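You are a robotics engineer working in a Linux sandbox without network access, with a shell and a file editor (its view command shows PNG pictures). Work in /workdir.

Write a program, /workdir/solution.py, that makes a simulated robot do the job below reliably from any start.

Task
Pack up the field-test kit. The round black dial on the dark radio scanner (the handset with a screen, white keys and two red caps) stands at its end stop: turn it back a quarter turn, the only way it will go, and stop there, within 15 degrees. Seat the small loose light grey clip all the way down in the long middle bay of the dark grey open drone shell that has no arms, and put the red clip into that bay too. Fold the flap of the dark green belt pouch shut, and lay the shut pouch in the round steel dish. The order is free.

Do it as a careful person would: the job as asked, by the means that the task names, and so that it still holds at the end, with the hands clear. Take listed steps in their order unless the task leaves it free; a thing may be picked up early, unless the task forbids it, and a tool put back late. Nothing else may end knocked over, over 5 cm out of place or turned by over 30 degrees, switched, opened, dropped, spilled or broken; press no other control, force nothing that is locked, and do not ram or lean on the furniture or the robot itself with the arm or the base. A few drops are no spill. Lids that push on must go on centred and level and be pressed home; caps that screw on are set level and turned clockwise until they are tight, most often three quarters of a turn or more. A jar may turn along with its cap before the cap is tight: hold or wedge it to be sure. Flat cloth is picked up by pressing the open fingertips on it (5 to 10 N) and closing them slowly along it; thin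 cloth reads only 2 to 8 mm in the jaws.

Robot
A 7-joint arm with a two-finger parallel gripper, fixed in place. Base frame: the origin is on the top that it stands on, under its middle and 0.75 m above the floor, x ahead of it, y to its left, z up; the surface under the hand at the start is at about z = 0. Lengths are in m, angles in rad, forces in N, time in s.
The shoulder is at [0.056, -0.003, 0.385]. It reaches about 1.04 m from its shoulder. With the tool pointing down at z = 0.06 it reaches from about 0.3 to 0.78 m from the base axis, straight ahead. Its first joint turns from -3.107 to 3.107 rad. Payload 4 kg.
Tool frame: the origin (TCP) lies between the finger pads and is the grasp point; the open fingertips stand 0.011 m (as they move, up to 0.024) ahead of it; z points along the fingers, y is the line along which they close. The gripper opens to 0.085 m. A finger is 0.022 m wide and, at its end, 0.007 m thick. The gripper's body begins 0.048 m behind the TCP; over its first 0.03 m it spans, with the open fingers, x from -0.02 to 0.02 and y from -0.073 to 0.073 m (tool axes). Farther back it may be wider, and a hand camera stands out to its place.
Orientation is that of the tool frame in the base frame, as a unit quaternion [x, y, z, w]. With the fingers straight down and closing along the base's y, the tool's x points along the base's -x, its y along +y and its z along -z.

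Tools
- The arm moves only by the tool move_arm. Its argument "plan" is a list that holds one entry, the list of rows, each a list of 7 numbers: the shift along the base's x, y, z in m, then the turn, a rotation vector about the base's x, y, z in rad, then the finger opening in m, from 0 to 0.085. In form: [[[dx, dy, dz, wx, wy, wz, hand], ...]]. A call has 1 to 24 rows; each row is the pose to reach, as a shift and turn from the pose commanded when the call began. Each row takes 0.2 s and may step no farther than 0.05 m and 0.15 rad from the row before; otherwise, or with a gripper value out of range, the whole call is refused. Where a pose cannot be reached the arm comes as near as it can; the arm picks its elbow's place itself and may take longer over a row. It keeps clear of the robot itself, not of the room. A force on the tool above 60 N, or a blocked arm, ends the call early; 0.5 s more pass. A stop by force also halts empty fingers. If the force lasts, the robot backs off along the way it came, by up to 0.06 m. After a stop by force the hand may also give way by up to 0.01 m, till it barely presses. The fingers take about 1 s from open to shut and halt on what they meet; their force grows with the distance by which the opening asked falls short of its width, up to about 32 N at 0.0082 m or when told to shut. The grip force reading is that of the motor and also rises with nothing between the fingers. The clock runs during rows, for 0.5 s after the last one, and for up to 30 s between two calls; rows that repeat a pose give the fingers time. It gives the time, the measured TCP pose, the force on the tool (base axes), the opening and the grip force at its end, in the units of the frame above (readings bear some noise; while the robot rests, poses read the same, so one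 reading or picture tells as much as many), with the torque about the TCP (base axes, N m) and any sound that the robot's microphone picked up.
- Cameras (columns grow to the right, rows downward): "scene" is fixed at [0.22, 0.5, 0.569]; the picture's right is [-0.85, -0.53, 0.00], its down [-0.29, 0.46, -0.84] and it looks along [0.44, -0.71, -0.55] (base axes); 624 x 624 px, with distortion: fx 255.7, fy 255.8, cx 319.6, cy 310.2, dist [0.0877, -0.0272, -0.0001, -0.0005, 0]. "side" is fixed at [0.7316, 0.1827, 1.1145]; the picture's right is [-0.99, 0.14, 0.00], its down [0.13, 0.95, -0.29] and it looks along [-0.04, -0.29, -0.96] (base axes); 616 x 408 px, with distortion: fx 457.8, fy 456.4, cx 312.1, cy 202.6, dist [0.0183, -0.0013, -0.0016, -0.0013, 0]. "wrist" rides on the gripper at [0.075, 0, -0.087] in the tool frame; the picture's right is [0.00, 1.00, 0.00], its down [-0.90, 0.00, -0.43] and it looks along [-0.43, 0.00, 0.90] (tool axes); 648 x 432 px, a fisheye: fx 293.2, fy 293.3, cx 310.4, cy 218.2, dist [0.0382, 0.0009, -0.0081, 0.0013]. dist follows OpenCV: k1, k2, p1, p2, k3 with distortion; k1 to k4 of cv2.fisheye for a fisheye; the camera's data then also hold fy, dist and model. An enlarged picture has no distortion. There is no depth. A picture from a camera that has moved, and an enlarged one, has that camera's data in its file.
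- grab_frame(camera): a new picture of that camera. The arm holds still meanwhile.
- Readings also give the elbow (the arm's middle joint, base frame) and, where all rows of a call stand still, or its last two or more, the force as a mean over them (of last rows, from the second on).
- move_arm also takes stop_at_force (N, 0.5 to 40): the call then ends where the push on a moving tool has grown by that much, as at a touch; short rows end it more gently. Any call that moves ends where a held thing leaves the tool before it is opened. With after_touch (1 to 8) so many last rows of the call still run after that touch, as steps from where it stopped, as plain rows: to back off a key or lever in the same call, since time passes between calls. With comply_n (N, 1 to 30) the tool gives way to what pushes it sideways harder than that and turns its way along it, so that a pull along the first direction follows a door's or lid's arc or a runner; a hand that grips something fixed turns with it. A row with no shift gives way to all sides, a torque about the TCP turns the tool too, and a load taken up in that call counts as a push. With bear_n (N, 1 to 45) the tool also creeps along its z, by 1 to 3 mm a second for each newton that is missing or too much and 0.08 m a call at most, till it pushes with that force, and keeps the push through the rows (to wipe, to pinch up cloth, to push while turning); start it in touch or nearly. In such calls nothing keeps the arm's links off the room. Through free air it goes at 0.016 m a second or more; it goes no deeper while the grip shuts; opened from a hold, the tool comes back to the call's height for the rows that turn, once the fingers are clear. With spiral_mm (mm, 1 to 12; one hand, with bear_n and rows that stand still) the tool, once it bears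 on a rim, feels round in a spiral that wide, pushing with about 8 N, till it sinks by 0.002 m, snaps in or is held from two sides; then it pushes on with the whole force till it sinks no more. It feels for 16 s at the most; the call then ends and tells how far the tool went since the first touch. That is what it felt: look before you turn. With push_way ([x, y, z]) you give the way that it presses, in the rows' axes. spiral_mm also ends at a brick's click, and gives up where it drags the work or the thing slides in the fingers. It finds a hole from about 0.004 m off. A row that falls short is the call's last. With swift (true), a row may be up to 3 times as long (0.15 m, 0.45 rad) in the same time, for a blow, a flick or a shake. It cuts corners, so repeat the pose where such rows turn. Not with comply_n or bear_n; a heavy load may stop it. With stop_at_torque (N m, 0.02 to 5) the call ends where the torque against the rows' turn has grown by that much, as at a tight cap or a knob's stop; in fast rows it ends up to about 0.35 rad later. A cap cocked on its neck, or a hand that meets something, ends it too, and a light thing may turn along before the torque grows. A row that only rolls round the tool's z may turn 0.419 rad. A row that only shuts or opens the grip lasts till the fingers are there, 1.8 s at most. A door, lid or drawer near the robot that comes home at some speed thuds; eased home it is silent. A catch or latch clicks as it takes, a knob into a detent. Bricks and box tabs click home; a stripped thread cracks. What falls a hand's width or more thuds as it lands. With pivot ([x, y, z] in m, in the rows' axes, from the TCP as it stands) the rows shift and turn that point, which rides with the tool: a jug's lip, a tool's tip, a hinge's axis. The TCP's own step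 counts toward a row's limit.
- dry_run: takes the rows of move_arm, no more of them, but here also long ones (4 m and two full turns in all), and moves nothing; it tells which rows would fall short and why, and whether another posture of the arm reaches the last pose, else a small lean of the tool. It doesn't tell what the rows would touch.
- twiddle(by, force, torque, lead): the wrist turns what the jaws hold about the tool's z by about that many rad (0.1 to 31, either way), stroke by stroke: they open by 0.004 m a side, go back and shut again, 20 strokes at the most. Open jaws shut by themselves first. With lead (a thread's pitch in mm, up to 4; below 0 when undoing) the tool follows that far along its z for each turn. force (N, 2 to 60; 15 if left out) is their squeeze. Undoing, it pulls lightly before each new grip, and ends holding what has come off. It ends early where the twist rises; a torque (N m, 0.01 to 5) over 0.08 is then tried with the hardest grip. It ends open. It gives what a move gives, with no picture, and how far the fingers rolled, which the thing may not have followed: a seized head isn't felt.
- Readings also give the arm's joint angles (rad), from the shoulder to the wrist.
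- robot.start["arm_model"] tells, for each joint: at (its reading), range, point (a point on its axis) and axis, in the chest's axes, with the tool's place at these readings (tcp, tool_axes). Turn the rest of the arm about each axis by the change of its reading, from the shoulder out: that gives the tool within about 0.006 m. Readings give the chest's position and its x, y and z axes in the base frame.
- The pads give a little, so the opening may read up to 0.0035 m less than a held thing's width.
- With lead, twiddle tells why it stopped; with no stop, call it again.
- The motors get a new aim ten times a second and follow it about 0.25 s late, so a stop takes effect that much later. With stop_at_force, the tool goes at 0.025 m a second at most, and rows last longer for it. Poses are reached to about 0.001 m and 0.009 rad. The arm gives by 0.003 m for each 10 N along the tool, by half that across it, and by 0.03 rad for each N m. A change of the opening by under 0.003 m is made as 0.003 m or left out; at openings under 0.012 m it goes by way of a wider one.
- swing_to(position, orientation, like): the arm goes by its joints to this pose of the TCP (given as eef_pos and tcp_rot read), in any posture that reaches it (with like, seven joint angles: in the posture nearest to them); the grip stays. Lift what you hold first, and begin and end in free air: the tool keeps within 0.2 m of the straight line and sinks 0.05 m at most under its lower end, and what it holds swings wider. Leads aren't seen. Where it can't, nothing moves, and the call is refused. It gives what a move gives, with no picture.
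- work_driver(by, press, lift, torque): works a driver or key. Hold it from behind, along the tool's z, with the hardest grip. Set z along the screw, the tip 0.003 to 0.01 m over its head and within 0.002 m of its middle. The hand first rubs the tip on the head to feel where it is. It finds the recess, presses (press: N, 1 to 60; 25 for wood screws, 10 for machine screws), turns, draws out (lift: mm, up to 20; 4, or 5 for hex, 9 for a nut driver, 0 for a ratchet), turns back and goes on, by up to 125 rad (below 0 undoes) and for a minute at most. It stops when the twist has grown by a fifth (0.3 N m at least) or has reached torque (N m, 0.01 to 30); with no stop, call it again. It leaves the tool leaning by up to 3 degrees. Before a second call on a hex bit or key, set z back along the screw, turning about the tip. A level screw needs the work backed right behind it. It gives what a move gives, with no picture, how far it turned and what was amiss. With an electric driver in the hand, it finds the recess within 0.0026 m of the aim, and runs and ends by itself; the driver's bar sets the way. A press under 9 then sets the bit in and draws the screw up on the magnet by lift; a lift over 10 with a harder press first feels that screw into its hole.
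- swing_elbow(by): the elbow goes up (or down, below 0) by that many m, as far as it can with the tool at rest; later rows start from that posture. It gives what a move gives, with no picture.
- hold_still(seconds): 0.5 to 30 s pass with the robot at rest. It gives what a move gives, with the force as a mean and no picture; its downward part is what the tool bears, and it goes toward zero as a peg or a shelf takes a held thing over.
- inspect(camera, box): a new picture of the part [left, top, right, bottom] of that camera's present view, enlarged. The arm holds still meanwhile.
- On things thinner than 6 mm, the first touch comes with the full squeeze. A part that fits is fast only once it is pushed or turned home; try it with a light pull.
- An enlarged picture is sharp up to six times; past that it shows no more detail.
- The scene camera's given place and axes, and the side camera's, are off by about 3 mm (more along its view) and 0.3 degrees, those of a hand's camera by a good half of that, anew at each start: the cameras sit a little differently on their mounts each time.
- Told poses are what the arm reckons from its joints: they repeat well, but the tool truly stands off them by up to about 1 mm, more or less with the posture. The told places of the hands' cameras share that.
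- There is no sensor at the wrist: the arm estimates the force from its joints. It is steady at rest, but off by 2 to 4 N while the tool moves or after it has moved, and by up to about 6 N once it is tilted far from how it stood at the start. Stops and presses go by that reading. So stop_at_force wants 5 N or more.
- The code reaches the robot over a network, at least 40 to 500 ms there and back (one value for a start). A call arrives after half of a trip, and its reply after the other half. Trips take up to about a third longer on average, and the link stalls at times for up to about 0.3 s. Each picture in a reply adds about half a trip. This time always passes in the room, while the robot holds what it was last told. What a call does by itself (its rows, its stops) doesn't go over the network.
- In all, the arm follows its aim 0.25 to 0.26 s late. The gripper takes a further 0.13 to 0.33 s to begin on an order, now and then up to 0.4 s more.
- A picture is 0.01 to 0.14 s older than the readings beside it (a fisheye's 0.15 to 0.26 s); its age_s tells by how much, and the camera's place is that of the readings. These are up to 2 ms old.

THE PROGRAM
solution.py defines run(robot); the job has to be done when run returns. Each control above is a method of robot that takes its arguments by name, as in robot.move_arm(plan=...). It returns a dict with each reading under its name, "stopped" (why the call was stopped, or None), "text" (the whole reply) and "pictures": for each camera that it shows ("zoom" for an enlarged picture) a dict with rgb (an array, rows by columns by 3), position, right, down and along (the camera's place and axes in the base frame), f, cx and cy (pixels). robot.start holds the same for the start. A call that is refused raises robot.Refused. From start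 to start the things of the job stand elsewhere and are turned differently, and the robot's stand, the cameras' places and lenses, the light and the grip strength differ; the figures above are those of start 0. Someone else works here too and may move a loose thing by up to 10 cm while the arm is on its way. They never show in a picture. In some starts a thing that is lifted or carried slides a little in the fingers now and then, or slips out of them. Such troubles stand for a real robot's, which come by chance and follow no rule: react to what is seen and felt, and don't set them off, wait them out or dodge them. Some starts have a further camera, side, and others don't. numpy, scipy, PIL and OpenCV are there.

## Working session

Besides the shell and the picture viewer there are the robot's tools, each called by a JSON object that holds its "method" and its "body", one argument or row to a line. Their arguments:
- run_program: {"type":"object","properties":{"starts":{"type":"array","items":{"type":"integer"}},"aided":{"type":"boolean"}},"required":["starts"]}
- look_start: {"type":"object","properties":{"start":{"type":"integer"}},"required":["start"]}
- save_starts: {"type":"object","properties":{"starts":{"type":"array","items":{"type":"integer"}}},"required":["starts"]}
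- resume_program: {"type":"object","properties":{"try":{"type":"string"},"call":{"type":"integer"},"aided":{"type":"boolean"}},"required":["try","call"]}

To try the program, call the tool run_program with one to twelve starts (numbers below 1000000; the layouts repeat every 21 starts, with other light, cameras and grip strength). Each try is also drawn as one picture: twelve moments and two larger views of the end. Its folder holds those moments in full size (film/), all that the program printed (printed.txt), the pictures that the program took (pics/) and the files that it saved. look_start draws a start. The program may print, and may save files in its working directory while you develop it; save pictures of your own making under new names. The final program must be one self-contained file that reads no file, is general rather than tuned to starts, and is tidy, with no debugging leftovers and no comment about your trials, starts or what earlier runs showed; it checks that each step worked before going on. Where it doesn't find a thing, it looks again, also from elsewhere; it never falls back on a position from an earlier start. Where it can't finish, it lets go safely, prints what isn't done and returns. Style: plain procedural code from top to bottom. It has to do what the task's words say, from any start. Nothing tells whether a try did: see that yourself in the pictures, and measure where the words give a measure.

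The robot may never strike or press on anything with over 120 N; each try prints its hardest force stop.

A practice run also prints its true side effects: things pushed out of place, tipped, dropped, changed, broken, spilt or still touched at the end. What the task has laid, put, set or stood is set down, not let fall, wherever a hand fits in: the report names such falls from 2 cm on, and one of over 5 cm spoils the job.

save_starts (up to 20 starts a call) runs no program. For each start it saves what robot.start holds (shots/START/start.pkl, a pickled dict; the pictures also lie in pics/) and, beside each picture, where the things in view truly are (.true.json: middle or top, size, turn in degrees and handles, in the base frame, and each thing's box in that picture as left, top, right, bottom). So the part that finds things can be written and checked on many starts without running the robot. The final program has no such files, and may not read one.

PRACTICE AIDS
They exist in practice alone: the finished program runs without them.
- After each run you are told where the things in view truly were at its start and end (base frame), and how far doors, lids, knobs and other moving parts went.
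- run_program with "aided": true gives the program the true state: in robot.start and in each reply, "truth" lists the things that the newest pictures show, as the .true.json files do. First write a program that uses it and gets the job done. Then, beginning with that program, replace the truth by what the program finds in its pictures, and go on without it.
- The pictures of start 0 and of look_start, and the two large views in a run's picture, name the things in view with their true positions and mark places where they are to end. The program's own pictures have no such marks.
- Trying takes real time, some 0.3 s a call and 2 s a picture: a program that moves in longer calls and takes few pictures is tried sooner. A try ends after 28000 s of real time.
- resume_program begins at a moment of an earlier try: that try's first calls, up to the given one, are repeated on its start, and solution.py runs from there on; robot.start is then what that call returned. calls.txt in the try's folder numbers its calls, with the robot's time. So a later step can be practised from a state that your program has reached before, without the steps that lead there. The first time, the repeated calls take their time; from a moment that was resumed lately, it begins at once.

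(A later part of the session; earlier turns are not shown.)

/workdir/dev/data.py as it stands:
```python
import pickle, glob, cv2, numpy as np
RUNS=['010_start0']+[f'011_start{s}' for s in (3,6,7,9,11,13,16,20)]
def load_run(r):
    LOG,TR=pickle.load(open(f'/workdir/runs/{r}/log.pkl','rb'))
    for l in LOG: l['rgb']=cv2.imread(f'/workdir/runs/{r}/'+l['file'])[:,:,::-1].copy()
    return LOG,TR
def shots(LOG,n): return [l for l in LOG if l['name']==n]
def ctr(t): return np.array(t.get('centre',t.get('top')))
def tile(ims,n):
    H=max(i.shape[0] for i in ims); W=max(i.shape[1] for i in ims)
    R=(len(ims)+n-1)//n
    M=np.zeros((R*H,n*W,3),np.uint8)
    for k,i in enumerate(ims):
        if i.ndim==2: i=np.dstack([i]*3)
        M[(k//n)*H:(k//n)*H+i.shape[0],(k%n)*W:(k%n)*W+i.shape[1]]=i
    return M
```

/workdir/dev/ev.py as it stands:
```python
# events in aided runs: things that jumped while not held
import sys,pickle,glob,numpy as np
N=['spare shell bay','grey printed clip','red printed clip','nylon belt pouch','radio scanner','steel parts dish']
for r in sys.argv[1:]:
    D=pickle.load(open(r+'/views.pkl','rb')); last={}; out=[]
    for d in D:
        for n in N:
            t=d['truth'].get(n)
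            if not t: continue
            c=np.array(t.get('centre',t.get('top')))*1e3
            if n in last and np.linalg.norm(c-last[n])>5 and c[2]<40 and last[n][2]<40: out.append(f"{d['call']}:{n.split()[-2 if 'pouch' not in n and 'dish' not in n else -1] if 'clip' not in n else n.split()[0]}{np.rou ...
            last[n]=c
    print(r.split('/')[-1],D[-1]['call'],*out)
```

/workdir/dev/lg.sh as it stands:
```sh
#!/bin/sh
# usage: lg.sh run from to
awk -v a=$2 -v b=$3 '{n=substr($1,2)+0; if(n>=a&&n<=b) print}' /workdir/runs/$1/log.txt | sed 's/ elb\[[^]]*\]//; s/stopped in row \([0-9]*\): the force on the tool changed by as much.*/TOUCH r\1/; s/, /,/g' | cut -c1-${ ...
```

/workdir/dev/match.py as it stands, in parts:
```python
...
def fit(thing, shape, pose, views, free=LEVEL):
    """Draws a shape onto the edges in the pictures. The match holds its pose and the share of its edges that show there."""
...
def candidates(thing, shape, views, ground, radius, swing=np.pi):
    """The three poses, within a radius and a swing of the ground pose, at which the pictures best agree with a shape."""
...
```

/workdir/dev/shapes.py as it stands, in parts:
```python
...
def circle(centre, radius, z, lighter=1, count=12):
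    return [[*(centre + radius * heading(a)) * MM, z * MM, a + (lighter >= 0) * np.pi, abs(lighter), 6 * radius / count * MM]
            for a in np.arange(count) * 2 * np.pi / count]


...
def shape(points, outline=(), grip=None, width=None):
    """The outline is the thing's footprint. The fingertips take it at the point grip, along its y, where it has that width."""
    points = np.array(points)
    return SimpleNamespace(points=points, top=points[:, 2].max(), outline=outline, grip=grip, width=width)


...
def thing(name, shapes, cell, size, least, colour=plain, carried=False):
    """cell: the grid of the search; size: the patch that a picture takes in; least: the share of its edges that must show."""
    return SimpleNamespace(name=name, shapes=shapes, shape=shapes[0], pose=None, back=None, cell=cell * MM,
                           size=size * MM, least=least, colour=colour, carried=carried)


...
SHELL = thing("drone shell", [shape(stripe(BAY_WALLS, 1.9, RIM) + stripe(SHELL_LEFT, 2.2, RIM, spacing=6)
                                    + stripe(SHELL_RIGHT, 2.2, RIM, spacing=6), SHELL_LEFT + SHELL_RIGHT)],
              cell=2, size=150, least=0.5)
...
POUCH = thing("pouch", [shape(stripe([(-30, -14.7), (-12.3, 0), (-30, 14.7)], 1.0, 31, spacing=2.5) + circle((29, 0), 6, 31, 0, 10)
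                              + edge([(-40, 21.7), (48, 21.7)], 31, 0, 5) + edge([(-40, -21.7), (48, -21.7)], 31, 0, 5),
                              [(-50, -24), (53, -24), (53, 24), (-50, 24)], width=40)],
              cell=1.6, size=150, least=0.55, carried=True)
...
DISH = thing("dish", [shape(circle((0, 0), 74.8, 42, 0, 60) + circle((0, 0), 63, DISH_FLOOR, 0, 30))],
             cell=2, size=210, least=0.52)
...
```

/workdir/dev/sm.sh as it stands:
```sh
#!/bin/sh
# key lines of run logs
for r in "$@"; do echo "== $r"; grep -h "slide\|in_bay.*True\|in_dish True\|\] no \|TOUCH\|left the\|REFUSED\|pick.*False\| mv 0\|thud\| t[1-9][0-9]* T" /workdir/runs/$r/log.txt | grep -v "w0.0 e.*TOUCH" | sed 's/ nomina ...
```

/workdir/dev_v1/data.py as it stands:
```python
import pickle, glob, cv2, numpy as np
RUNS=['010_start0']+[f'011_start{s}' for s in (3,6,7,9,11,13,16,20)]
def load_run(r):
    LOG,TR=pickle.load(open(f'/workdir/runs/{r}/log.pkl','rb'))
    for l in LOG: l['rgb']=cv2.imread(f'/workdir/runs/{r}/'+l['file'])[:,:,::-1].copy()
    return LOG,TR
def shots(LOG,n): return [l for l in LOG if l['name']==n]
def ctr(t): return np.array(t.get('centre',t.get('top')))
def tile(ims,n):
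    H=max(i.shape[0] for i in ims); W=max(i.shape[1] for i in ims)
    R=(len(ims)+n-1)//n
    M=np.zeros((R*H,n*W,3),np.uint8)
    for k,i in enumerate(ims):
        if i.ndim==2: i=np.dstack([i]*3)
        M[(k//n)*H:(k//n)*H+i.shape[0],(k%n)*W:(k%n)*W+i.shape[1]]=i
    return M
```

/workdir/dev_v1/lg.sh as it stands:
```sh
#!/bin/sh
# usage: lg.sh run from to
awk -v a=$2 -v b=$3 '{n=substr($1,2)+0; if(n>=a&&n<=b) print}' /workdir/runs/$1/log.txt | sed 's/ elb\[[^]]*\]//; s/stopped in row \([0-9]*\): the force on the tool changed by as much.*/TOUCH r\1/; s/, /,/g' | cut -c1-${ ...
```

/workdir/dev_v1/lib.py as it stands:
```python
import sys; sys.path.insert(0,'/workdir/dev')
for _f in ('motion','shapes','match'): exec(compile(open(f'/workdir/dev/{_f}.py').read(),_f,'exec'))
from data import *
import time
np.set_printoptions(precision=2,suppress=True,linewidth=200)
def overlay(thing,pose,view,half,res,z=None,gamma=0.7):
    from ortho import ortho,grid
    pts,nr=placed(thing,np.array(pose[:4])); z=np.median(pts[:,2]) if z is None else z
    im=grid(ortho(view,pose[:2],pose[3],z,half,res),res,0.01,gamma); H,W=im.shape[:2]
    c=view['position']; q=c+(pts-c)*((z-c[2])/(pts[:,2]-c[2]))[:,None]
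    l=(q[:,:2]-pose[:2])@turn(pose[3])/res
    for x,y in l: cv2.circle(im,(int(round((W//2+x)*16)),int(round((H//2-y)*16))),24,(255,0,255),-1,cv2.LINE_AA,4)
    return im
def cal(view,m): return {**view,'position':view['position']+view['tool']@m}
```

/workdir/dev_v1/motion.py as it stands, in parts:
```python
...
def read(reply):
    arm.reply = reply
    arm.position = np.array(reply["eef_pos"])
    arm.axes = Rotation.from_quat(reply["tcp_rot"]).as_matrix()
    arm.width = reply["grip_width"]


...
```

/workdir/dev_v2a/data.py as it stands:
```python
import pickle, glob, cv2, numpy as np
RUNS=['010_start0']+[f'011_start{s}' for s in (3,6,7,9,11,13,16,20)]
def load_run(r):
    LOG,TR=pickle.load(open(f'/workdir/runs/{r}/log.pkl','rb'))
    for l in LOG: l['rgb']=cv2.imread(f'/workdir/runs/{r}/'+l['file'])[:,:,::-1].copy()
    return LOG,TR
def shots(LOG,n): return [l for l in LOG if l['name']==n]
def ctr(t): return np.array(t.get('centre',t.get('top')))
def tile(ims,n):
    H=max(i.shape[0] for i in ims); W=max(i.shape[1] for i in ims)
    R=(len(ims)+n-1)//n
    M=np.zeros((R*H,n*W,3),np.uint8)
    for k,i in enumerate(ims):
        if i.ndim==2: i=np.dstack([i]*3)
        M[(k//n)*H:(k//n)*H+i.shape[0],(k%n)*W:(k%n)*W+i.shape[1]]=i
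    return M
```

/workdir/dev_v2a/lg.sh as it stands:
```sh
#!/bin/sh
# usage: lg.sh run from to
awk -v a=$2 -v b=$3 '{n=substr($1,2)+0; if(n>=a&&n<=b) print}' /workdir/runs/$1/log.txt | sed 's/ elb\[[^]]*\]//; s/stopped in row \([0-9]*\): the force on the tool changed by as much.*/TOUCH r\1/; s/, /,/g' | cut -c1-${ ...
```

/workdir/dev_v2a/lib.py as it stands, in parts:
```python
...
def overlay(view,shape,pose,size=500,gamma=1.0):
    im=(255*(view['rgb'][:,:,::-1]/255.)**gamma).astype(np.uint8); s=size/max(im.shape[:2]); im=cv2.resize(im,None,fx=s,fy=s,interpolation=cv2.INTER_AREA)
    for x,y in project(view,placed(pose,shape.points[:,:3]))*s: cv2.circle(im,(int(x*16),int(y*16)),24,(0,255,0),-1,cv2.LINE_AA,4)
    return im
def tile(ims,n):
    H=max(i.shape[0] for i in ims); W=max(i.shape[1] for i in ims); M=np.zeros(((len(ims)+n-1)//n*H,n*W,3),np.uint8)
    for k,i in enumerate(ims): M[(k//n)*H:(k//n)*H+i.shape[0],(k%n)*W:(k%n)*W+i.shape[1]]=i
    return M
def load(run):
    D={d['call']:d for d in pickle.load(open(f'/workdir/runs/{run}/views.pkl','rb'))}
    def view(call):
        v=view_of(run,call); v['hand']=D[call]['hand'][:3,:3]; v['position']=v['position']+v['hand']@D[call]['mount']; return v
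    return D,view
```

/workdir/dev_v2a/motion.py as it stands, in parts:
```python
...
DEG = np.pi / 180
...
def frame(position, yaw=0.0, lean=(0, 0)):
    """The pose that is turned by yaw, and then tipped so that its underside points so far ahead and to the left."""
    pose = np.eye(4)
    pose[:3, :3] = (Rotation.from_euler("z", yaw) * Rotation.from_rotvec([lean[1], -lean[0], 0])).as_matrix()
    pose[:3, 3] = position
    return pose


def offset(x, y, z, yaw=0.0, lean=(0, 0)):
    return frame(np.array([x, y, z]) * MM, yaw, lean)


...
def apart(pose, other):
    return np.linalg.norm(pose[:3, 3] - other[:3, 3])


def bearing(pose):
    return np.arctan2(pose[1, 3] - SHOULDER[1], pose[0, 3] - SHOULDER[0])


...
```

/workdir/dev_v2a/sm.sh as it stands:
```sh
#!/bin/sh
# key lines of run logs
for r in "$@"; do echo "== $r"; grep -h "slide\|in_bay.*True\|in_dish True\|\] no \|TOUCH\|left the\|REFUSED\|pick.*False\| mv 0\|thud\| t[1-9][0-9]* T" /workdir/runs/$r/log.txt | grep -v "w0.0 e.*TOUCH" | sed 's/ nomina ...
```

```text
truly, parts that move: scanner tuning dial turns from 0 (shut) to 180 (open) degrees: 180 at the start, 91.5 to 180 on the way, 91.5 at the end; pouch flap turns from 93 (shut) to 0 (open) degrees: -0 at the start, -0 to 93 on the way, 93 at the end; f one key slides from 0 (shut) to 1 (open) mm: -0 at the start, -0 to -0 on the way, -0 at the end; two key slides from 0 (shut) to 1 (open) mm: -0 at the start, -0 to -0 on the way, -0 at the end; f two key slides from 0 (shut) to 1 (open) mm: -0 at the start, -0 to -0 on the way, -0 at the end; one key slides from 0 (shut) to 1 (open) mm: -0 at the start, -0 to -0 on the way, -0 at the end; escape key slides from 0 (shut) to 1 (open) mm: -0 at the start, -0 to -0 on the way, -0 at the end; computer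 power button slides from 0 (shut) to 2 (open) mm: -0 at the start, -0 to -0 on the way, -0 at the end
All done.

start 28: the program ran to its end; ended at 432 s after 241 calls; force stops 0; side effects: none; picture: runs/022_start28/film.png
truly, at the start (base frame, m): scanner tuning dial middle [0.797, -0.235, 0.034], turned to 180.0 degrees (shut 0.0, open 180.0); grey printed clip middle [0.504, -0.056, 0.01], turned -101.0 degrees; spare shell bay top [0.597, -0.063, 0.002], turned -131.0 degrees; red printed clip middle [0.46, 0.118, 0.011], turned 29.0 degrees; pouch flap middle [0.482, -0.087, 0.019], turned to -0.0 degrees (shut 93.0, open 0.0); nylon belt pouch middle [0.474, -0.163, 0.016], turned 84.0 degrees; steel parts dish middle [0.96, -0.099, 0.021], turned -142.0 degrees; plastic spatula middle [0.622, 0.072, 0.011], turned 1.0 degrees; printed socket block middle [0.615, -0.048, 0.017], turned 180.0 degrees; small screwdriver middle [0.626, -0.016, 0.005], turned 167.0 degrees; spare drone shell middle [0.59, -0.072, 0.016], turned 180.0 degrees; printer spares bag middle [0.719, -0.101, 0.012], turned -64.0 degrees; vented cover middle [0.271, -0.019, 0.046], turned 180.0 degrees; drone frame middle [0.287, -0.015, 0.03], turned 180.0 degrees; jumper wire bag middle [0.603, -0.167, 0.001], turned 180.0 degrees
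truly, at the end (base frame, m): scanner tuning dial middle [0.797, -0.234, 0.034], turned to 91.1 degrees (shut 0.0, open 180.0); grey printed clip middle [0.58, -0.083, 0.012], turned 7.0 degrees; spare shell bay top [0.596, -0.063, 0.002], turned -131.0 degrees; red printed clip middle [0.595, -0.063, 0.013], turned -164.0 degrees; pouch flap middle [0.928, -0.097, 0.041], turned to 93.0 degrees (shut 93.0, open 0.0); nylon belt pouch middle [0.96, -0.1, 0.03], turned 174.0 degrees; steel parts dish middle [0.96, -0.099, 0.021], turned -142.0 degrees; radio scanner middle [0.758, -0.239, 0.013], turned -135.0 degrees; felt marker middle [0.713, -0.197, 0.006], turned -31.0 degrees; dust cap middle [0.793, -0.186, 0.017], turned -135.0 degrees; dust cap middle [0.805, -0.198, 0.017], turned -135.0 degrees; aerial plug middle [0.719, -0.309, 0.01], turned -135.0 degrees; washer bag middle [0.68, -0.279, 0.001], turned 180.0 degrees; handwritten note middle [0.648, -0.217, 0.001], its own corners [[0.744, -0.155, 0.001], [0.647, -0.103, 0.0], [0.553, -0.279, 0.002], [0.65, -0.331, 0.001]], 100% lying open; printer spares bag middle [0.719, -0.101, 0.012], turned -64.0 degrees; jumper wire bag middle [0.603, -0.167, 0.001], turned 180.0 degrees
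truly, parts that move: scanner tuning dial turns from 0 (shut) to 180 (open) degrees: 180 at the start, 91 to 180 on the way, 91.1 at the end; pouch flap turns from 93 (shut) to 0 (open) degrees: -0 at the start, -0 to 93 on the way, 93 at the end; left control key slides from 0 (shut) to 1 (open) mm: -0 at the start, -0 to -0 on the way, -0 at the end; left shift key slides from 0 (shut) to 1 (open) mm: -0 at the start, -0 to -0 on the way, -0 at the end; function key slides from 0 (shut) to 1 (open) mm: -0 at the start, -0 to -0 on the way, -0 at the end; pipe key slides from 0 (shut) to 1 (open) mm: -0 at the start, -0 to -0 on the way, -0 at the end; caps lock key slides from 0 (shut) to 1 (open) mm: -0 at the start, -0 to -0 on the way, -0 at the end; left alt key slides from 0 (shut) to 1 (open) mm: -0 at the start, -0 to -0 on the way, -0 at the end
All done.

start 29: the program ran to its end; ended at 433 s after 241 calls; force stops 0; side effects: none; picture: runs/022_start29/film.png
truly, at the start (base frame, m): scanner tuning dial middle [0.847, -0.234, 0.034], turned to 180.0 degrees (shut 0.0, open 180.0); grey printed clip middle [0.51, 0.039, 0.01], turned -125.0 degrees; spare shell bay top [0.647, -0.063, 0.002], turned -131.0 degrees; red printed clip middle [0.5, -0.012, 0.011], turned -18.0 degrees; pouch flap middle [0.504, -0.278, 0.019], turned to -0.0 degrees (shut 93.0, open 0.0); nylon belt pouch middle [0.52, -0.203, 0.016], turned -102.0 degrees; steel parts dish middle [1.03, 0.083, 0.021], turned -4.0 degrees; lid middle [0.493, -0.378, 0.099], turned 155.0 degrees; letter d key middle [0.374, -0.248, 0.007], slid to -0.0 (shut 0.0, open 0.001); letter e key middle [0.379, -0.266, 0.008], slid to -0.0 (shut 0.0, open 0.001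); letter s key middle [0.393, -0.248, 0.007], slid to -0.0 (shut 0.0, open 0.001); letter r key middle [0.361, -0.267, 0.008], slid to -0.0 (shut 0.0, open 0.001); letter x key middle [0.383, -0.23, 0.006], slid to -0.0 (shut 0.0, open 0.001); letter f key middle [0.356, -0.249, 0.007], slid to -0.0 (shut 0.0, open 0.001); letter w key middle [0.398, -0.266, 0.008], slid to -0.0 (shut 0.0, open 0.001); letter c key middle [0.364, -0.231, 0.006], slid to -0.0 (shut 0.0, open 0.001)
truly, at the end (base frame, m): scanner tuning dial middle [0.847, -0.235, 0.034], turned to 91.9 degrees (shut 0.0, open 180.0); grey printed clip middle [0.625, -0.085, 0.012], turned 9.0 degrees; spare shell bay top [0.647, -0.063, 0.002], turned -131.0 degrees; red printed clip middle [0.648, -0.06, 0.013], turned -167.0 degrees; pouch flap middle [1.064, 0.086, 0.041], turned to 93.0 degrees (shut 93.0, open 0.0); nylon belt pouch middle [1.032, 0.083, 0.03], turned 5.0 degrees; steel parts dish middle [1.03, 0.083, 0.021], turned -4.0 degrees; scanner sweep button middle [0.825, -0.209, 0.029], slid to -0.0 (shut 0.0, open 0.001); radio scanner middle [0.807, -0.239, 0.013], turned -135.0 degrees; felt marker middle [0.763, -0.197, 0.006], turned -50.0 degrees; dust cap middle [0.843, -0.187, 0.017], turned -135.0 degrees; dust cap middle [0.855, -0.199, 0.017], turned -135.0 degrees; aerial plug middle [0.767, -0.309, 0.01], turned -135.0 degrees; washer bag middle [0.73, -0.278, 0.001], turned 180.0 degrees; handwritten note middle [0.698, -0.217, 0.001], its own corners [[0.794, -0.155, 0.001], [0.697, -0.103, 0.0], [0.603, -0.279, 0.002], [0.7, -0.331, 0.002]], 100% lying open; printer spares bag middle [0.769, -0.1, 0.012], turned -64.0 degrees
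truly, parts that move: scanner tuning dial turns from 0 (shut) to 180 (open) degrees: 180 at the start, 91.7 to 180 on the way, 91.9 at the end; pouch flap turns from 93 (shut) to 0 (open) degrees: -0 at the start, -0 to 93 on the way, 93 at the end; letter d key slides from 0 (shut) to 1 (open) mm: -0 at the start, -0 to -0 on the way, -0 at the end; letter e key slides from 0 (shut) to 1 (open) mm: -0 at the start, -0 to -0 on the way, -0 at the end; letter s key slides from 0 (shut) to 1 (open) mm: -0 at the start, -0 to -0 on the way, -0 at the end; letter r key slides from 0 (shut) to 1 (open) mm: -0 at the start, -0 to -0 on the way, -0 at the end; letter x key slides from 0 (shut) to 1 (open) mm: -0 at the start, -0 to -0 on the way, -0 at the end; letter f key slides from 0 (shut) to 1 (open) mm: -0 at the start, -0 to -0 on the way, -0 at the end
All done.

start 30: the program ran to its end; ended at 383 s after 241 calls; force stops 0; side effects: none; picture: runs/022_start30/film.png
truly, at the start (base frame, m): scanner tuning dial middle [0.847, -0.235, 0.034], turned to 180.0 degrees (shut 0.0, open 180.0); grey printed clip middle [0.542, -0.111, 0.01], turned 135.0 degrees; spare shell bay top [0.647, -0.063, 0.002], turned -131.0 degrees; red printed clip middle [0.497, 0.007, 0.011], turned 22.0 degrees; pouch flap middle [0.527, -0.282, 0.019], turned to -0.0 degrees (shut 93.0, open 0.0); nylon belt pouch middle [0.529, -0.205, 0.016], turned -91.0 degrees; steel parts dish middle [0.974, 0.039, 0.021], turned -154.0 degrees; vented cover middle [0.321, -0.019, 0.046], turned 180.0 degrees; spare drone shell middle [0.64, -0.072, 0.016], turned 180.0 degrees; drone frame middle [0.337, -0.015, 0.03], turned 180.0 degrees; printed socket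 block middle [0.665, -0.048, 0.017], turned 180.0 degrees; left control key middle [0.437, -0.21, 0.005], slid to -0.0 (shut 0.0, open 0.001); function key middle [0.412, -0.211, 0.005], slid to -0.0 (shut 0.0, open 0.001); left shift key middle [0.44, -0.228, 0.006], slid to -0.0 (shut 0.0, open 0.001); pipe key middle [0.419, -0.229, 0.006], slid to -0.0 (shut 0.0, open 0.001); left alt key middle [0.387, -0.212, 0.005], slid to -0.0 (shut 0.0, open 0.001)
truly, at the end (base frame, m): scanner tuning dial middle [0.846, -0.234, 0.034], turned to 91.7 degrees (shut 0.0, open 180.0); grey printed clip middle [0.626, -0.088, 0.012], turned -6.0 degrees; spare shell bay top [0.647, -0.063, 0.002], turned -131.0 degrees; red printed clip middle [0.643, -0.072, 0.013], turned -160.0 degrees; pouch flap middle [1.007, 0.039, 0.041], turned to 93.0 degrees (shut 93.0, open 0.0); nylon belt pouch middle [0.975, 0.038, 0.03], turned 2.0 degrees; steel parts dish middle [0.974, 0.039, 0.021], turned -154.0 degrees; scanner sweep button middle [0.824, -0.208, 0.029], slid to -0.0 (shut 0.0, open 0.001); radio scanner middle [0.806, -0.238, 0.013], turned -135.0 degrees; felt marker middle [0.763, -0.197, 0.006], turned -28.0 degrees; dust cap middle [0.842, -0.186, 0.017], turned -135.0 degrees; dust cap middle [0.854, -0.199, 0.017], turned -135.0 degrees; aerial plug middle [0.766, -0.308, 0.01], turned -135.0 degrees; washer bag middle [0.73, -0.279, 0.001], turned 180.0 degrees; handwritten note middle [0.698, -0.217, 0.001], its own corners [[0.794, -0.155, 0.001], [0.697, -0.103, 0.0], [0.603, -0.28, 0.002], [0.7, -0.331, 0.001]], 100% lying open; printer spares bag middle [0.769, -0.101, 0.012], turned -64.0 degrees
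truly, parts that move: scanner tuning dial turns from 0 (shut) to 180 (open) degrees: 180 at the start, 91.6 to 180 on the way, 91.7 at the end; pouch flap turns from 93 (shut) to 0 (open) degrees: -0 at the start, -0 to 93 on the way, 93 at the end; left control key slides from 0 (shut) to 1 (open) mm: -0 at the start, -0 to -0 on the way, -0 at the end; function key slides from 0 (shut) to 1 (open) mm: -0 at the start, -0 to -0 on the way, -0 at the end; left shift key slides from 0 (shut) to 1 (open) mm: -0 at the start, -0 to -0 on the way, -0 at the end; pipe key slides from 0 (shut) to 1 (open) mm: -0 at the start, -0 to -0 on the way, -0 at the end; left alt key slides from 0 (shut) to 1 (open) mm: -0 at the start, -0 to -0 on the way, -0 at the end; caps lock key slides from 0 (shut) to 1 (open) mm: -0 at the start, -0 to -0 on the way, -0 at the end
All done.

start 31: the program ran to its end; ended at 370 s after 243 calls; force stops 0; side effects: none; picture: runs/022_start31/film.png
truly, at the start (base frame, m): scanner tuning dial middle [0.847, -0.235, 0.034], turned to 180.0 degrees (shut 0.0, open 180.0); grey printed clip middle [0.505, -0.118, 0.01], turned 103.0 degrees; spare shell bay top [0.647, -0.063, 0.002], turned -131.0 degrees; red printed clip middle [0.521, -0.023, 0.011], turned -40.0 degrees; pouch flap middle [0.625, -0.191, 0.019], turned to -0.0 degrees (shut 93.0, open 0.0); nylon belt pouch middle [0.548, -0.192, 0.016], turned 1.0 degrees; steel parts dish middle [0.973, -0.028, 0.021], turned -91.0 degrees; spare drone shell middle [0.64, -0.072, 0.016], turned 180.0 degrees; printed socket block middle [0.665, -0.048, 0.017], turned 180.0 degrees; vented cover middle [0.321, -0.019, 0.046], turned 180.0 degrees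; small screwdriver middle [0.676, -0.016, 0.005], turned 167.0 degrees; plastic spatula middle [0.672, 0.072, 0.011], turned 1.0 degrees; jumper wire bag middle [0.653, -0.167, 0.001], turned 180.0 degrees; left control key middle [0.437, -0.21, 0.005], slid to -0.0 (shut 0.0, open 0.001); drone frame middle [0.337, -0.015, 0.03], turned 180.0 degrees; left shift key middle [0.44, -0.228, 0.006], slid to -0.0 (shut 0.0, open 0.001)
truly, at the end (base frame, m): scanner tuning dial middle [0.846, -0.234, 0.034], turned to 91.5 degrees (shut 0.0, open 180.0); grey printed clip middle [0.627, -0.086, 0.012], turned 8.0 degrees; spare shell bay top [0.647, -0.063, 0.002], turned -131.0 degrees; red printed clip middle [0.641, -0.067, 0.013], turned -153.0 degrees; pouch flap middle [1.005, -0.03, 0.041], turned to 93.0 degrees (shut 93.0, open 0.0); nylon belt pouch middle [0.973, -0.029, 0.03], turned -2.0 degrees; steel parts dish middle [0.973, -0.028, 0.021], turned -91.0 degrees; scanner sweep button middle [0.824, -0.208, 0.029], slid to -0.0 (shut 0.0, open 0.001); scanner level up button middle [0.825, -0.195, 0.029], slid to -0.0 (shut 0.0, open 0.001); radio scanner middle [0.806, -0.238, 0.013], turned -134.0 degrees; felt marker middle [0.763, -0.197, 0.006], turned -73.0 degrees; dust cap middle [0.841, -0.185, 0.017], turned -134.0 degrees; dust cap middle [0.854, -0.198, 0.017], turned -134.0 degrees; aerial plug middle [0.768, -0.308, 0.01], turned -134.0 degrees; washer bag middle [0.73, -0.279, 0.001], turned 180.0 degrees; handwritten note middle [0.698, -0.217, 0.001], its own corners [[0.794, -0.155, 0.001], [0.697, -0.103, 0.0], [0.602, -0.278, 0.002], [0.699, -0.331, 0.002]], 100% lying open
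truly, parts that move: scanner tuning dial turns from 0 (shut) to 180 (open) degrees: 180 at the start, 91.4 to 180 on the way, 91.5 at the end; pouch flap turns from 93 (shut) to 0 (open) degrees: -0 at the start, -0 to 93 on the way, 93 at the end; left control key slides from 0 (shut) to 1 (open) mm: -0 at the start, -0 to -0 on the way, -0 at the end; left shift key slides from 0 (shut) to 1 (open) mm: -0 at the start, -0 to -0 on the way, -0 at the end; function key slides from 0 (shut) to 1 (open) mm: -0 at the start, -0 to -0 on the way, -0 at the end; caps lock key slides from 0 (shut) to 1 (open) mm: -0 at the start, -0 to -0 on the way, -0 at the end; pipe key slides from 0 (shut) to 1 (open) mm: -0 at the start, -0 to -0 on the way, -0 at the end; tab key slides from 0 (shut) to 1 (open) mm: -0 at the start, -0 to -0 on the way, -0 at the end
All done.

start 32: the program ran to its end; ended at 386 s after 242 calls; force stops 0; side effects: none; picture: runs/022_start32/film.png
truly, at the start (base frame, m): scanner tuning dial middle [0.797, -0.234, 0.034], turned to 180.0 degrees (shut 0.0, open 180.0); grey printed clip middle [0.447, 0.119, 0.01], turned -161.0 degrees; spare shell bay top [0.597, -0.063, 0.002], turned -131.0 degrees; red printed clip middle [0.455, -0.006, 0.011], turned -53.0 degrees; pouch flap middle [0.447, -0.173, 0.019], turned to -0.0 degrees (shut 93.0, open 0.0); nylon belt pouch middle [0.459, -0.097, 0.016], turned -99.0 degrees; steel parts dish middle [0.925, 0.032, 0.021], turned -24.0 degrees; plastic spatula middle [0.622, 0.072, 0.011], turned 1.0 degrees; printed socket block middle [0.615, -0.048, 0.017], turned 180.0 degrees; small screwdriver middle [0.626, -0.015, 0.005], turned 167.0 degrees; vented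 cover middle [0.271, -0.019, 0.046], turned 180.0 degrees; spare drone shell middle [0.59, -0.071, 0.016], turned 180.0 degrees; drone frame middle [0.287, -0.015, 0.03], turned 180.0 degrees; printer spares bag middle [0.719, -0.1, 0.012], turned -64.0 degrees
truly, at the end (base frame, m): scanner tuning dial middle [0.797, -0.234, 0.034], turned to 90.2 degrees (shut 0.0, open 180.0); grey printed clip middle [0.574, -0.088, 0.012], turned 1.0 degrees; spare shell bay top [0.597, -0.063, 0.002], turned -131.0 degrees; red printed clip middle [0.591, -0.069, 0.013], turned -157.0 degrees; pouch flap middle [0.957, 0.033, 0.041], turned to 93.0 degrees (shut 93.0, open 0.0); nylon belt pouch middle [0.925, 0.032, 0.03], turned 2.0 degrees; steel parts dish middle [0.925, 0.032, 0.021], turned -24.0 degrees; scanner sweep button middle [0.776, -0.208, 0.029], slid to -0.0 (shut 0.0, open 0.001); scanner level up button middle [0.777, -0.195, 0.029], slid to -0.0 (shut 0.0, open 0.001); radio scanner middle [0.757, -0.237, 0.013], turned -136.0 degrees; felt marker middle [0.713, -0.197, 0.006], turned -34.0 degrees; dust cap middle [0.794, -0.186, 0.017], turned -136.0 degrees; dust cap middle [0.806, -0.199, 0.017], turned -136.0 degrees; aerial plug middle [0.716, -0.306, 0.01], turned -136.0 degrees; washer bag middle [0.68, -0.278, 0.001], turned 180.0 degrees; handwritten note middle [0.648, -0.217, 0.001], its own corners [[0.744, -0.155, 0.001], [0.647, -0.103, 0.0], [0.553, -0.28, 0.002], [0.65, -0.331, 0.001]], 100% lying open
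truly, parts that move: scanner tuning dial turns from 0 (shut) to 180 (open) degrees: 180 at the start, 90.2 to 180 on the way, 90.2 at the end; pouch flap turns from 93 (shut) to 0 (open) degrees: -0 at the start, -0 to 93 on the way, 93 at the end; left control key slides from 0 (shut) to 1 (open) mm: -0 at the start, -0 to -0 on the way, -0 at the end; function key slides from 0 (shut) to 1 (open) mm: -0 at the start, -0 to -0 on the way, -0 at the end; left shift key slides from 0 (shut) to 1 (open) mm: -0 at the start, -0 to -0 on the way, -0 at the end; pipe key slides from 0 (shut) to 1 (open) mm: -0 at the start, -0 to -0 on the way, -0 at the end; left alt key slides from 0 (shut) to 1 (open) mm: -0 at the start, -0 to -0 on the way, -0 at the end; caps lock key slides from 0 (shut) to 1 (open) mm: -0 at the start, -0 to -0 on the way, -0 at the end
All done.
```

```bash
cd /workdir; cp solution.py dev/solution_022.py; python3 dev/ev.py runs/022*; dev/sm.sh 022_start21 022_start23 022_start24 022_start27 | grep -v "slide\|True"
```

```text
022_start21 426
022_start22 240
022_start23 266
022_start24 249
022_start25 240
022_start26 240
022_start27 253
022_start28 240
022_start29 240 161:grey[-5, -6, 0]
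022_start30 240
022_start31 242
022_start32 241 162:grey[-4, -5, 0]
== 022_start21
[74 146] no dish s0 0.31 [1030.5,67.8,0.0] y-10 t0 T[1037.0,67.0,21.0] y139.0 t0  
[79 150] no dish s0 0.35 [1034.2,63.2,0.0] y-10 t0 T[1037.0,67.0,21.0] y139.0 t0  
[84 154] no dish s0 0.28 [1038.4,85.5,0.0] y-10 t0 T[1037.0,67.0,21.0] y139.0 t0  
[89 171]  mv 0 [576.1,-182.1,30.4] w43.3 e [0.5,0.4,8.4] F [1.4,-0.7,2.1] r 24: TOUCH 
[115 219] no dish s0 0.32 [1033.3,63.6,0.0] y-10 t0 T[1037.0,67.0,21.0] y139.0 t0  
[123 226] no dish s0 0.32 [1030.8,68.0,0.0] y-10 t0 T[1037.0,67.0,21.0] y139.0 t0  
[128 242]  mv 0 [577.6,-181.9,30.9] w43.3 e [0.4,0.4,8.9] F [1.4,-0.5,2.6] r 24: TOUCH 
[160 296] no dish s0 0.35 [1032.4,70.5,0.0] y-10 t0 T[1037.0,67.0,21.0] y139.0 t0  
[165 312]  mv 0 [578.2,-181.8,30.8] w43.3 e [0.2,0.1,8.8] F [0.9,-0.8,2.7] r 23: TOUCH 
[191 365] no dish s0 0.33 [1033.8,63.2,0.0] y-10 t0 T[1037.0,67.0,21.0] y139.0 t0  
[193 366] no dish s0 0.34 [1051.7,91.8,0.0] y-10 t0 T[1037.0,67.0,21.0] y139.0 t0  
[196 380]  mv 0 [577.6,-181.4,31.5] w43.3 e [-0.0,-0.2,9.5] F [0.0,-0.3,2.3] r 24: TOUCH 
[222 428] no dish s0 0.32 [1032.7,64.5,0.0] y-10 t0 T[1037.0,67.0,21.0] y139.0 t0  
[230 434] no dish s0 0.36 [1031.0,67.2,0.0] y-10 t0 T[1037.0,67.0,21.0] y139.0 t0  
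[235 450]  mv 0 [577.5,-181.4,30.8] w43.3 e [-0.3,-0.2,8.8] F [0.3,-0.2,2.4] r 24: TOUCH 
[242 462] no dish s0 0.26 [1037.1,80.2,0.0] y-10 t0 T[1037.0,67.0,21.0] y139.0 t0  
[267 503] no dish s0 0.31 [1030.2,67.1,0.0] y-10 t0 T[1037.0,67.0,21.0] y139.0 t0  
[273 512]  mv 0 [1025.8,66.6,44.9] w43.3 e [1.2,0.6,4.9] F [0.2,-0.8,2.6] r 17: TOUCH 
[302 559]  mv 0 [636.8,-67.9,38.4] w17.2 e [0.5,0.1,3.2] F [-1.5,-0.5,3.4] r 15: TOUCH 
== 022_start23
[31 78] no drone shell s0 0.56 [650.0,-61.6,0.0] y-131 t0 T[647.0,-63.0,2.0] y-131.0 t  [-1.2,-0.8,-0.3]
[43 110] no drone shell s0 0.56 [650.0,-61.6,0.0] y-131 t0 T[647.0,-63.0,2.0] y-131.0 t  [-1.5,-0.6,-0.5]
[55 141] no drone shell s0 0.56 [650.0,-61.5,0.0] y-131 t0 T[647.0,-63.0,2.0] y-131.0 t  [-1.2,-0.5,-0.7]
[98 225] no dish s0 0.34 [1015.9,56.3,0.0] y-10 t0 T[1013.0,57.0,21.0] y-53.0 t0  
== 022_start24
[74 162] no dish s0 0.33 [1028.4,-47.4,0.0] y-10 t0 T[1032.0,-42.0,21.0] y143.0 t0  
[125 243]  mv 0 [638.6,-72.9,37.6] w17.3 e [0.0,0.4,2.4] F [0.8,0.4,2.2] r 15: TOUCH 
== 022_start27
[11 20] no pouch s0 0.55 [638.1,-174.5,0.0] y-148 t0 T[635.0,-176.0,16.0] y-146.0 t0  
[13 22] no pouch s0 0.30 [737.2,-59.2,0.0] y11 t0 T[635.0,-176.0,16.0] y-146.0 t0  
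[15 23] no pouch s0 0.40 [539.5,-371.0,0.0] y99 t0 T[635.0,-176.0,16.0] y-146.0 t0  
[23 44] REFUSED swing_to it found no way there; nothing moved
```

```bash
cd /workdir; cat > /tmp/t4.py <<'E'
exec(open('/workdir/dev/lib.py').read())
ims=[]
for run,calls,T,p in (('022_start21',(40,74,242),DISH,offset(1037,67,0)),('022_start24',(74,),DISH,offset(1032,-42,0)),('022_start23',(31,),SHELL,offset(647.3,-62.5,0,-131*DEG)),('022_start27',(11,),POUCH,offset(638.1,-174.5,0,-148*DEG))):
    D,view=load(run)
    for c in calls:
        c=min(D,key=lambda k:abs(k-c)); print(run,c,D[c]['mount']*1e3)
        ims.append(overlay(view(c),T.shape,p,480))
cv2.imwrite('/tmp/a.png',tile(ims,3))
E
python3 /tmp/t4.py; grep "dish" runs/022_start21/log.txt | grep OK | cut -c1-60 | paste - - | head -12;  dev/lg.sh 022_start23 17 31 120
```

```text
022_start21 40 [-2.33  0.75 -1.37]
022_start21 74 [-2.33  0.75 -1.37]
022_start21 242 [-2.33  0.75 -1.37]
022_start24 74 [-0.77  1.11 -2.31]
022_start23 31 [0. 0. 0.]
022_start27 11 [0. 0. 0.]
[19 42] OK dish s0 0.67 [1039.8,68.1,0.0] y-10 t0 T[1037.0,6	[34 76] OK dish s0 0.86 [1037.2,67.5,0.0] y-10 t0 T[1037.0,6
[55 111] OK dish s0 0.86 [1037.1,67.5,0.0] y-10 t0 T[1037.0,	[76 148] OK dish s0 0.36 [1031.4,68.7,0.0] y-10 t0 T[1037.0,
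[81 152] OK dish s0 0.41 [1046.5,92.0,0.0] y-10 t0 T[1037.0,	[86 156] OK dish s0 0.43 [1037.6,67.2,0.0] y-10 t0 T[1037.0,
[96 184] OK dish s0 0.86 [1037.0,67.7,0.0] y-10 t0 T[1037.0,	[117 220] OK dish s0 0.42 [1029.9,68.0,0.0] y-10 t0 T[1037.0
[120 223] OK dish s0 0.46 [1037.4,67.1,0.0] y-10 t0 T[1037.0	[125 227] OK dish s0 0.40 [1033.2,71.0,0.0] y-10 t0 T[1037.0
[135 255] OK dish s0 0.86 [1037.2,67.5,0.0] y-10 t0 T[1037.0	[154 291] OK dish s0 0.39 [1034.0,71.3,0.0] y-10 t0 T[1037.0
[157 294] OK dish s0 0.48 [1037.5,66.9,0.0] y-10 t0 T[1037.0	[162 298] OK dish s0 0.41 [1032.2,70.7,0.0] y-10 t0 T[1037.0
[172 325] OK dish s0 0.87 [1037.2,67.7,0.0] y-10 t0 T[1037.0	[203 393] OK dish s0 0.87 [1037.1,67.6,0.0] y-10 t0 T[1037.0
[224 429] OK dish s0 0.40 [1032.5,65.2,0.0] y-10 t0 T[1037.0	[227 431] OK dish s0 0.47 [1037.1,67.0,0.0] y-10 t0 T[1037.0
[232 435] OK dish s0 0.42 [1051.8,93.5,0.0] y-10 t0 T[1037.0	[248 468] OK dish s0 0.82 [1037.5,67.6,0.0] y-10 t0 T[1037.0
[269 505] OK dish s0 0.47 [1036.9,66.9,0.0] y-10 t0 T[1037.0	[397 690] OK dish s0 0.84 [1036.9,67.5,0.0] y-10 t0 T[1037.0
[17 44] OK scanner s0 0.70 [812.1,-239.6,0.0] y-137 t0  
[19 48] OK dish s0 0.62 [1018.8,55.5,0.0] y-10 t0 T[1013.0,57.0,21.0] y-53.0 t0  
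[20 52]  swing [621.7,-59.1,149.5] [-0.1,0.9,-0.0,1.4,0.0,0.9,0.0] 
[22 54] OK drone shell s0 0.98 [651.2,-61.0,0.0] y-131 t0 T[647.0,-63.0,2.0] y-131.0 t  
[23 56]  swing [651.5,-61.2,149.9] [-0.1,0.9,-0.0,1.3,0.0,1.0,0.0] 
[26 64]  swing [651.2,-60.8,149.7] [-0.1,0.9,0.0,1.3,-0.0,1.0,-1.7] 
[29 76]  swing [651.1,-60.8,150.3] [-0.1,0.9,-0.0,1.3,0.0,1.0,1.7] 
[31 78] no drone shell s0 0.56 [650.0,-61.6,0.0] y-131 t0 T[647.0,-63.0,2.0] y-131.0 t  [-1.2,-0.8,-0.3]
```

View /tmp/a.png

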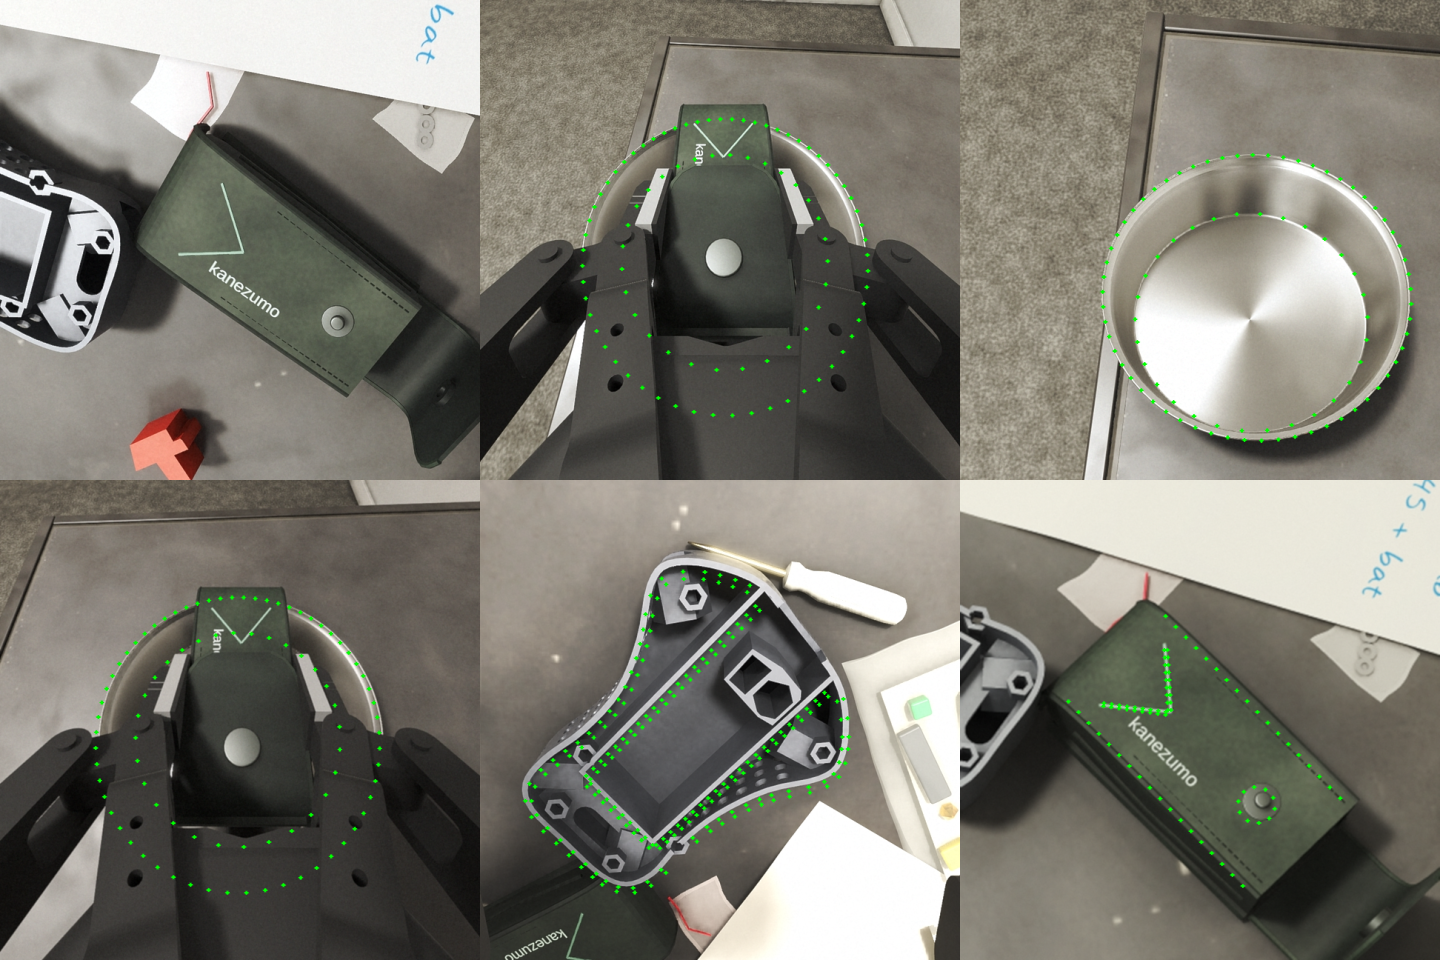

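```bash
cd /workdir; cat > /tmp/t5.py <<'E'
exec(open('/workdir/dev/lib.py').read())
for lo,hi in ((25,80),(28,75)):
  pts=[p for p in circle((0,0),74.8,42,0,120) if lo*DEG<abs(np.arctan2(p[1],p[0]))<hi*DEG]
  ARC=thing('rim',[shape(pts)],cell=2,size=210,least=0.8)
  res=[];neg=[]
  for r in sorted(glob.glob('/workdir/runs/02[02]*')+glob.glob('/workdir/runs/019*')):
    run=r.split('/')[-1]; D,view=load(run)
    for c,d in D.items():
        t=d['truth'].get('steel parts dish')
        if t and 38<d['width']<47 and np.hypot(*(d['hand'][:2,3]-t['centre'][:2]))<0.03:
            p=frame([*t['centre'][:2],0]); p=frame(p[:3,3],bearing(p)); v=view(c)
            def go(p):
                return ranked_([fit(ARC,ARC.shape,q,[v]) for q in candidates(ARC,ARC.shape,[v],p,0.008,0.01)])
            ranked_=lambda ms:max(ms,key=lambda m:m.share)
            m=go(p); res.append((round(float(m.share),2),round(apart(m.pose,p)*1e3)))
            neg.append([round(float(go(p@offset(x,y,0)).share),2) for x,y in ((20,0),(-20,0),(0,20),(30,30),(-50,20))])
            break
  print(sorted(res)); print(np.max(neg,0),np.median(neg,0))
E
python3 /tmp/t5.py
```

```text
[(0.7, 3), (0.71, 6), (0.91, 2), (0.92, 2), (0.95, 1), (0.95, 1), (0.95, 1), (0.95, 1), (0.95, 1), (0.95, 2), (0.95, 2), (0.95, 2), (0.96, 1), (0.96, 1), (0.96, 1), (0.97, 1), (0.98, 0), (0.98, 0), (0.98, 1), (0.98, 1), (0.98, 1), (0.98, 1), (0.98, 1), (0.98, 1), (0.98, 2), (0.99, 0), (0.99, 1), (0.99, 1), (0.99, 2)]
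[0.45 0.57 0.51 0.49 0.41] [0.25 0.43 0.29 0.28 0.33]
[(0.58, 4), (0.73, 6), (0.77, 3), (0.92, 2), (0.93, 2), (0.96, 1), (0.96, 1), (0.96, 1), (0.97, 1), (0.97, 1), (0.97, 1), (0.98, 0), (0.98, 1), (0.98, 1), (0.98, 1), (0.98, 2), (0.98, 2), (0.98, 2), (0.99, 0), (0.99, 0), (0.99, 1), (0.99, 1), (0.99, 1), (0.99, 1), (0.99, 1), (0.99, 1), (0.99, 1), (0.99, 2), (0.99, 2)]
[0.46 0.56 0.51 0.52 0.46] [0.26 0.47 0.27 0.31 0.33]
```

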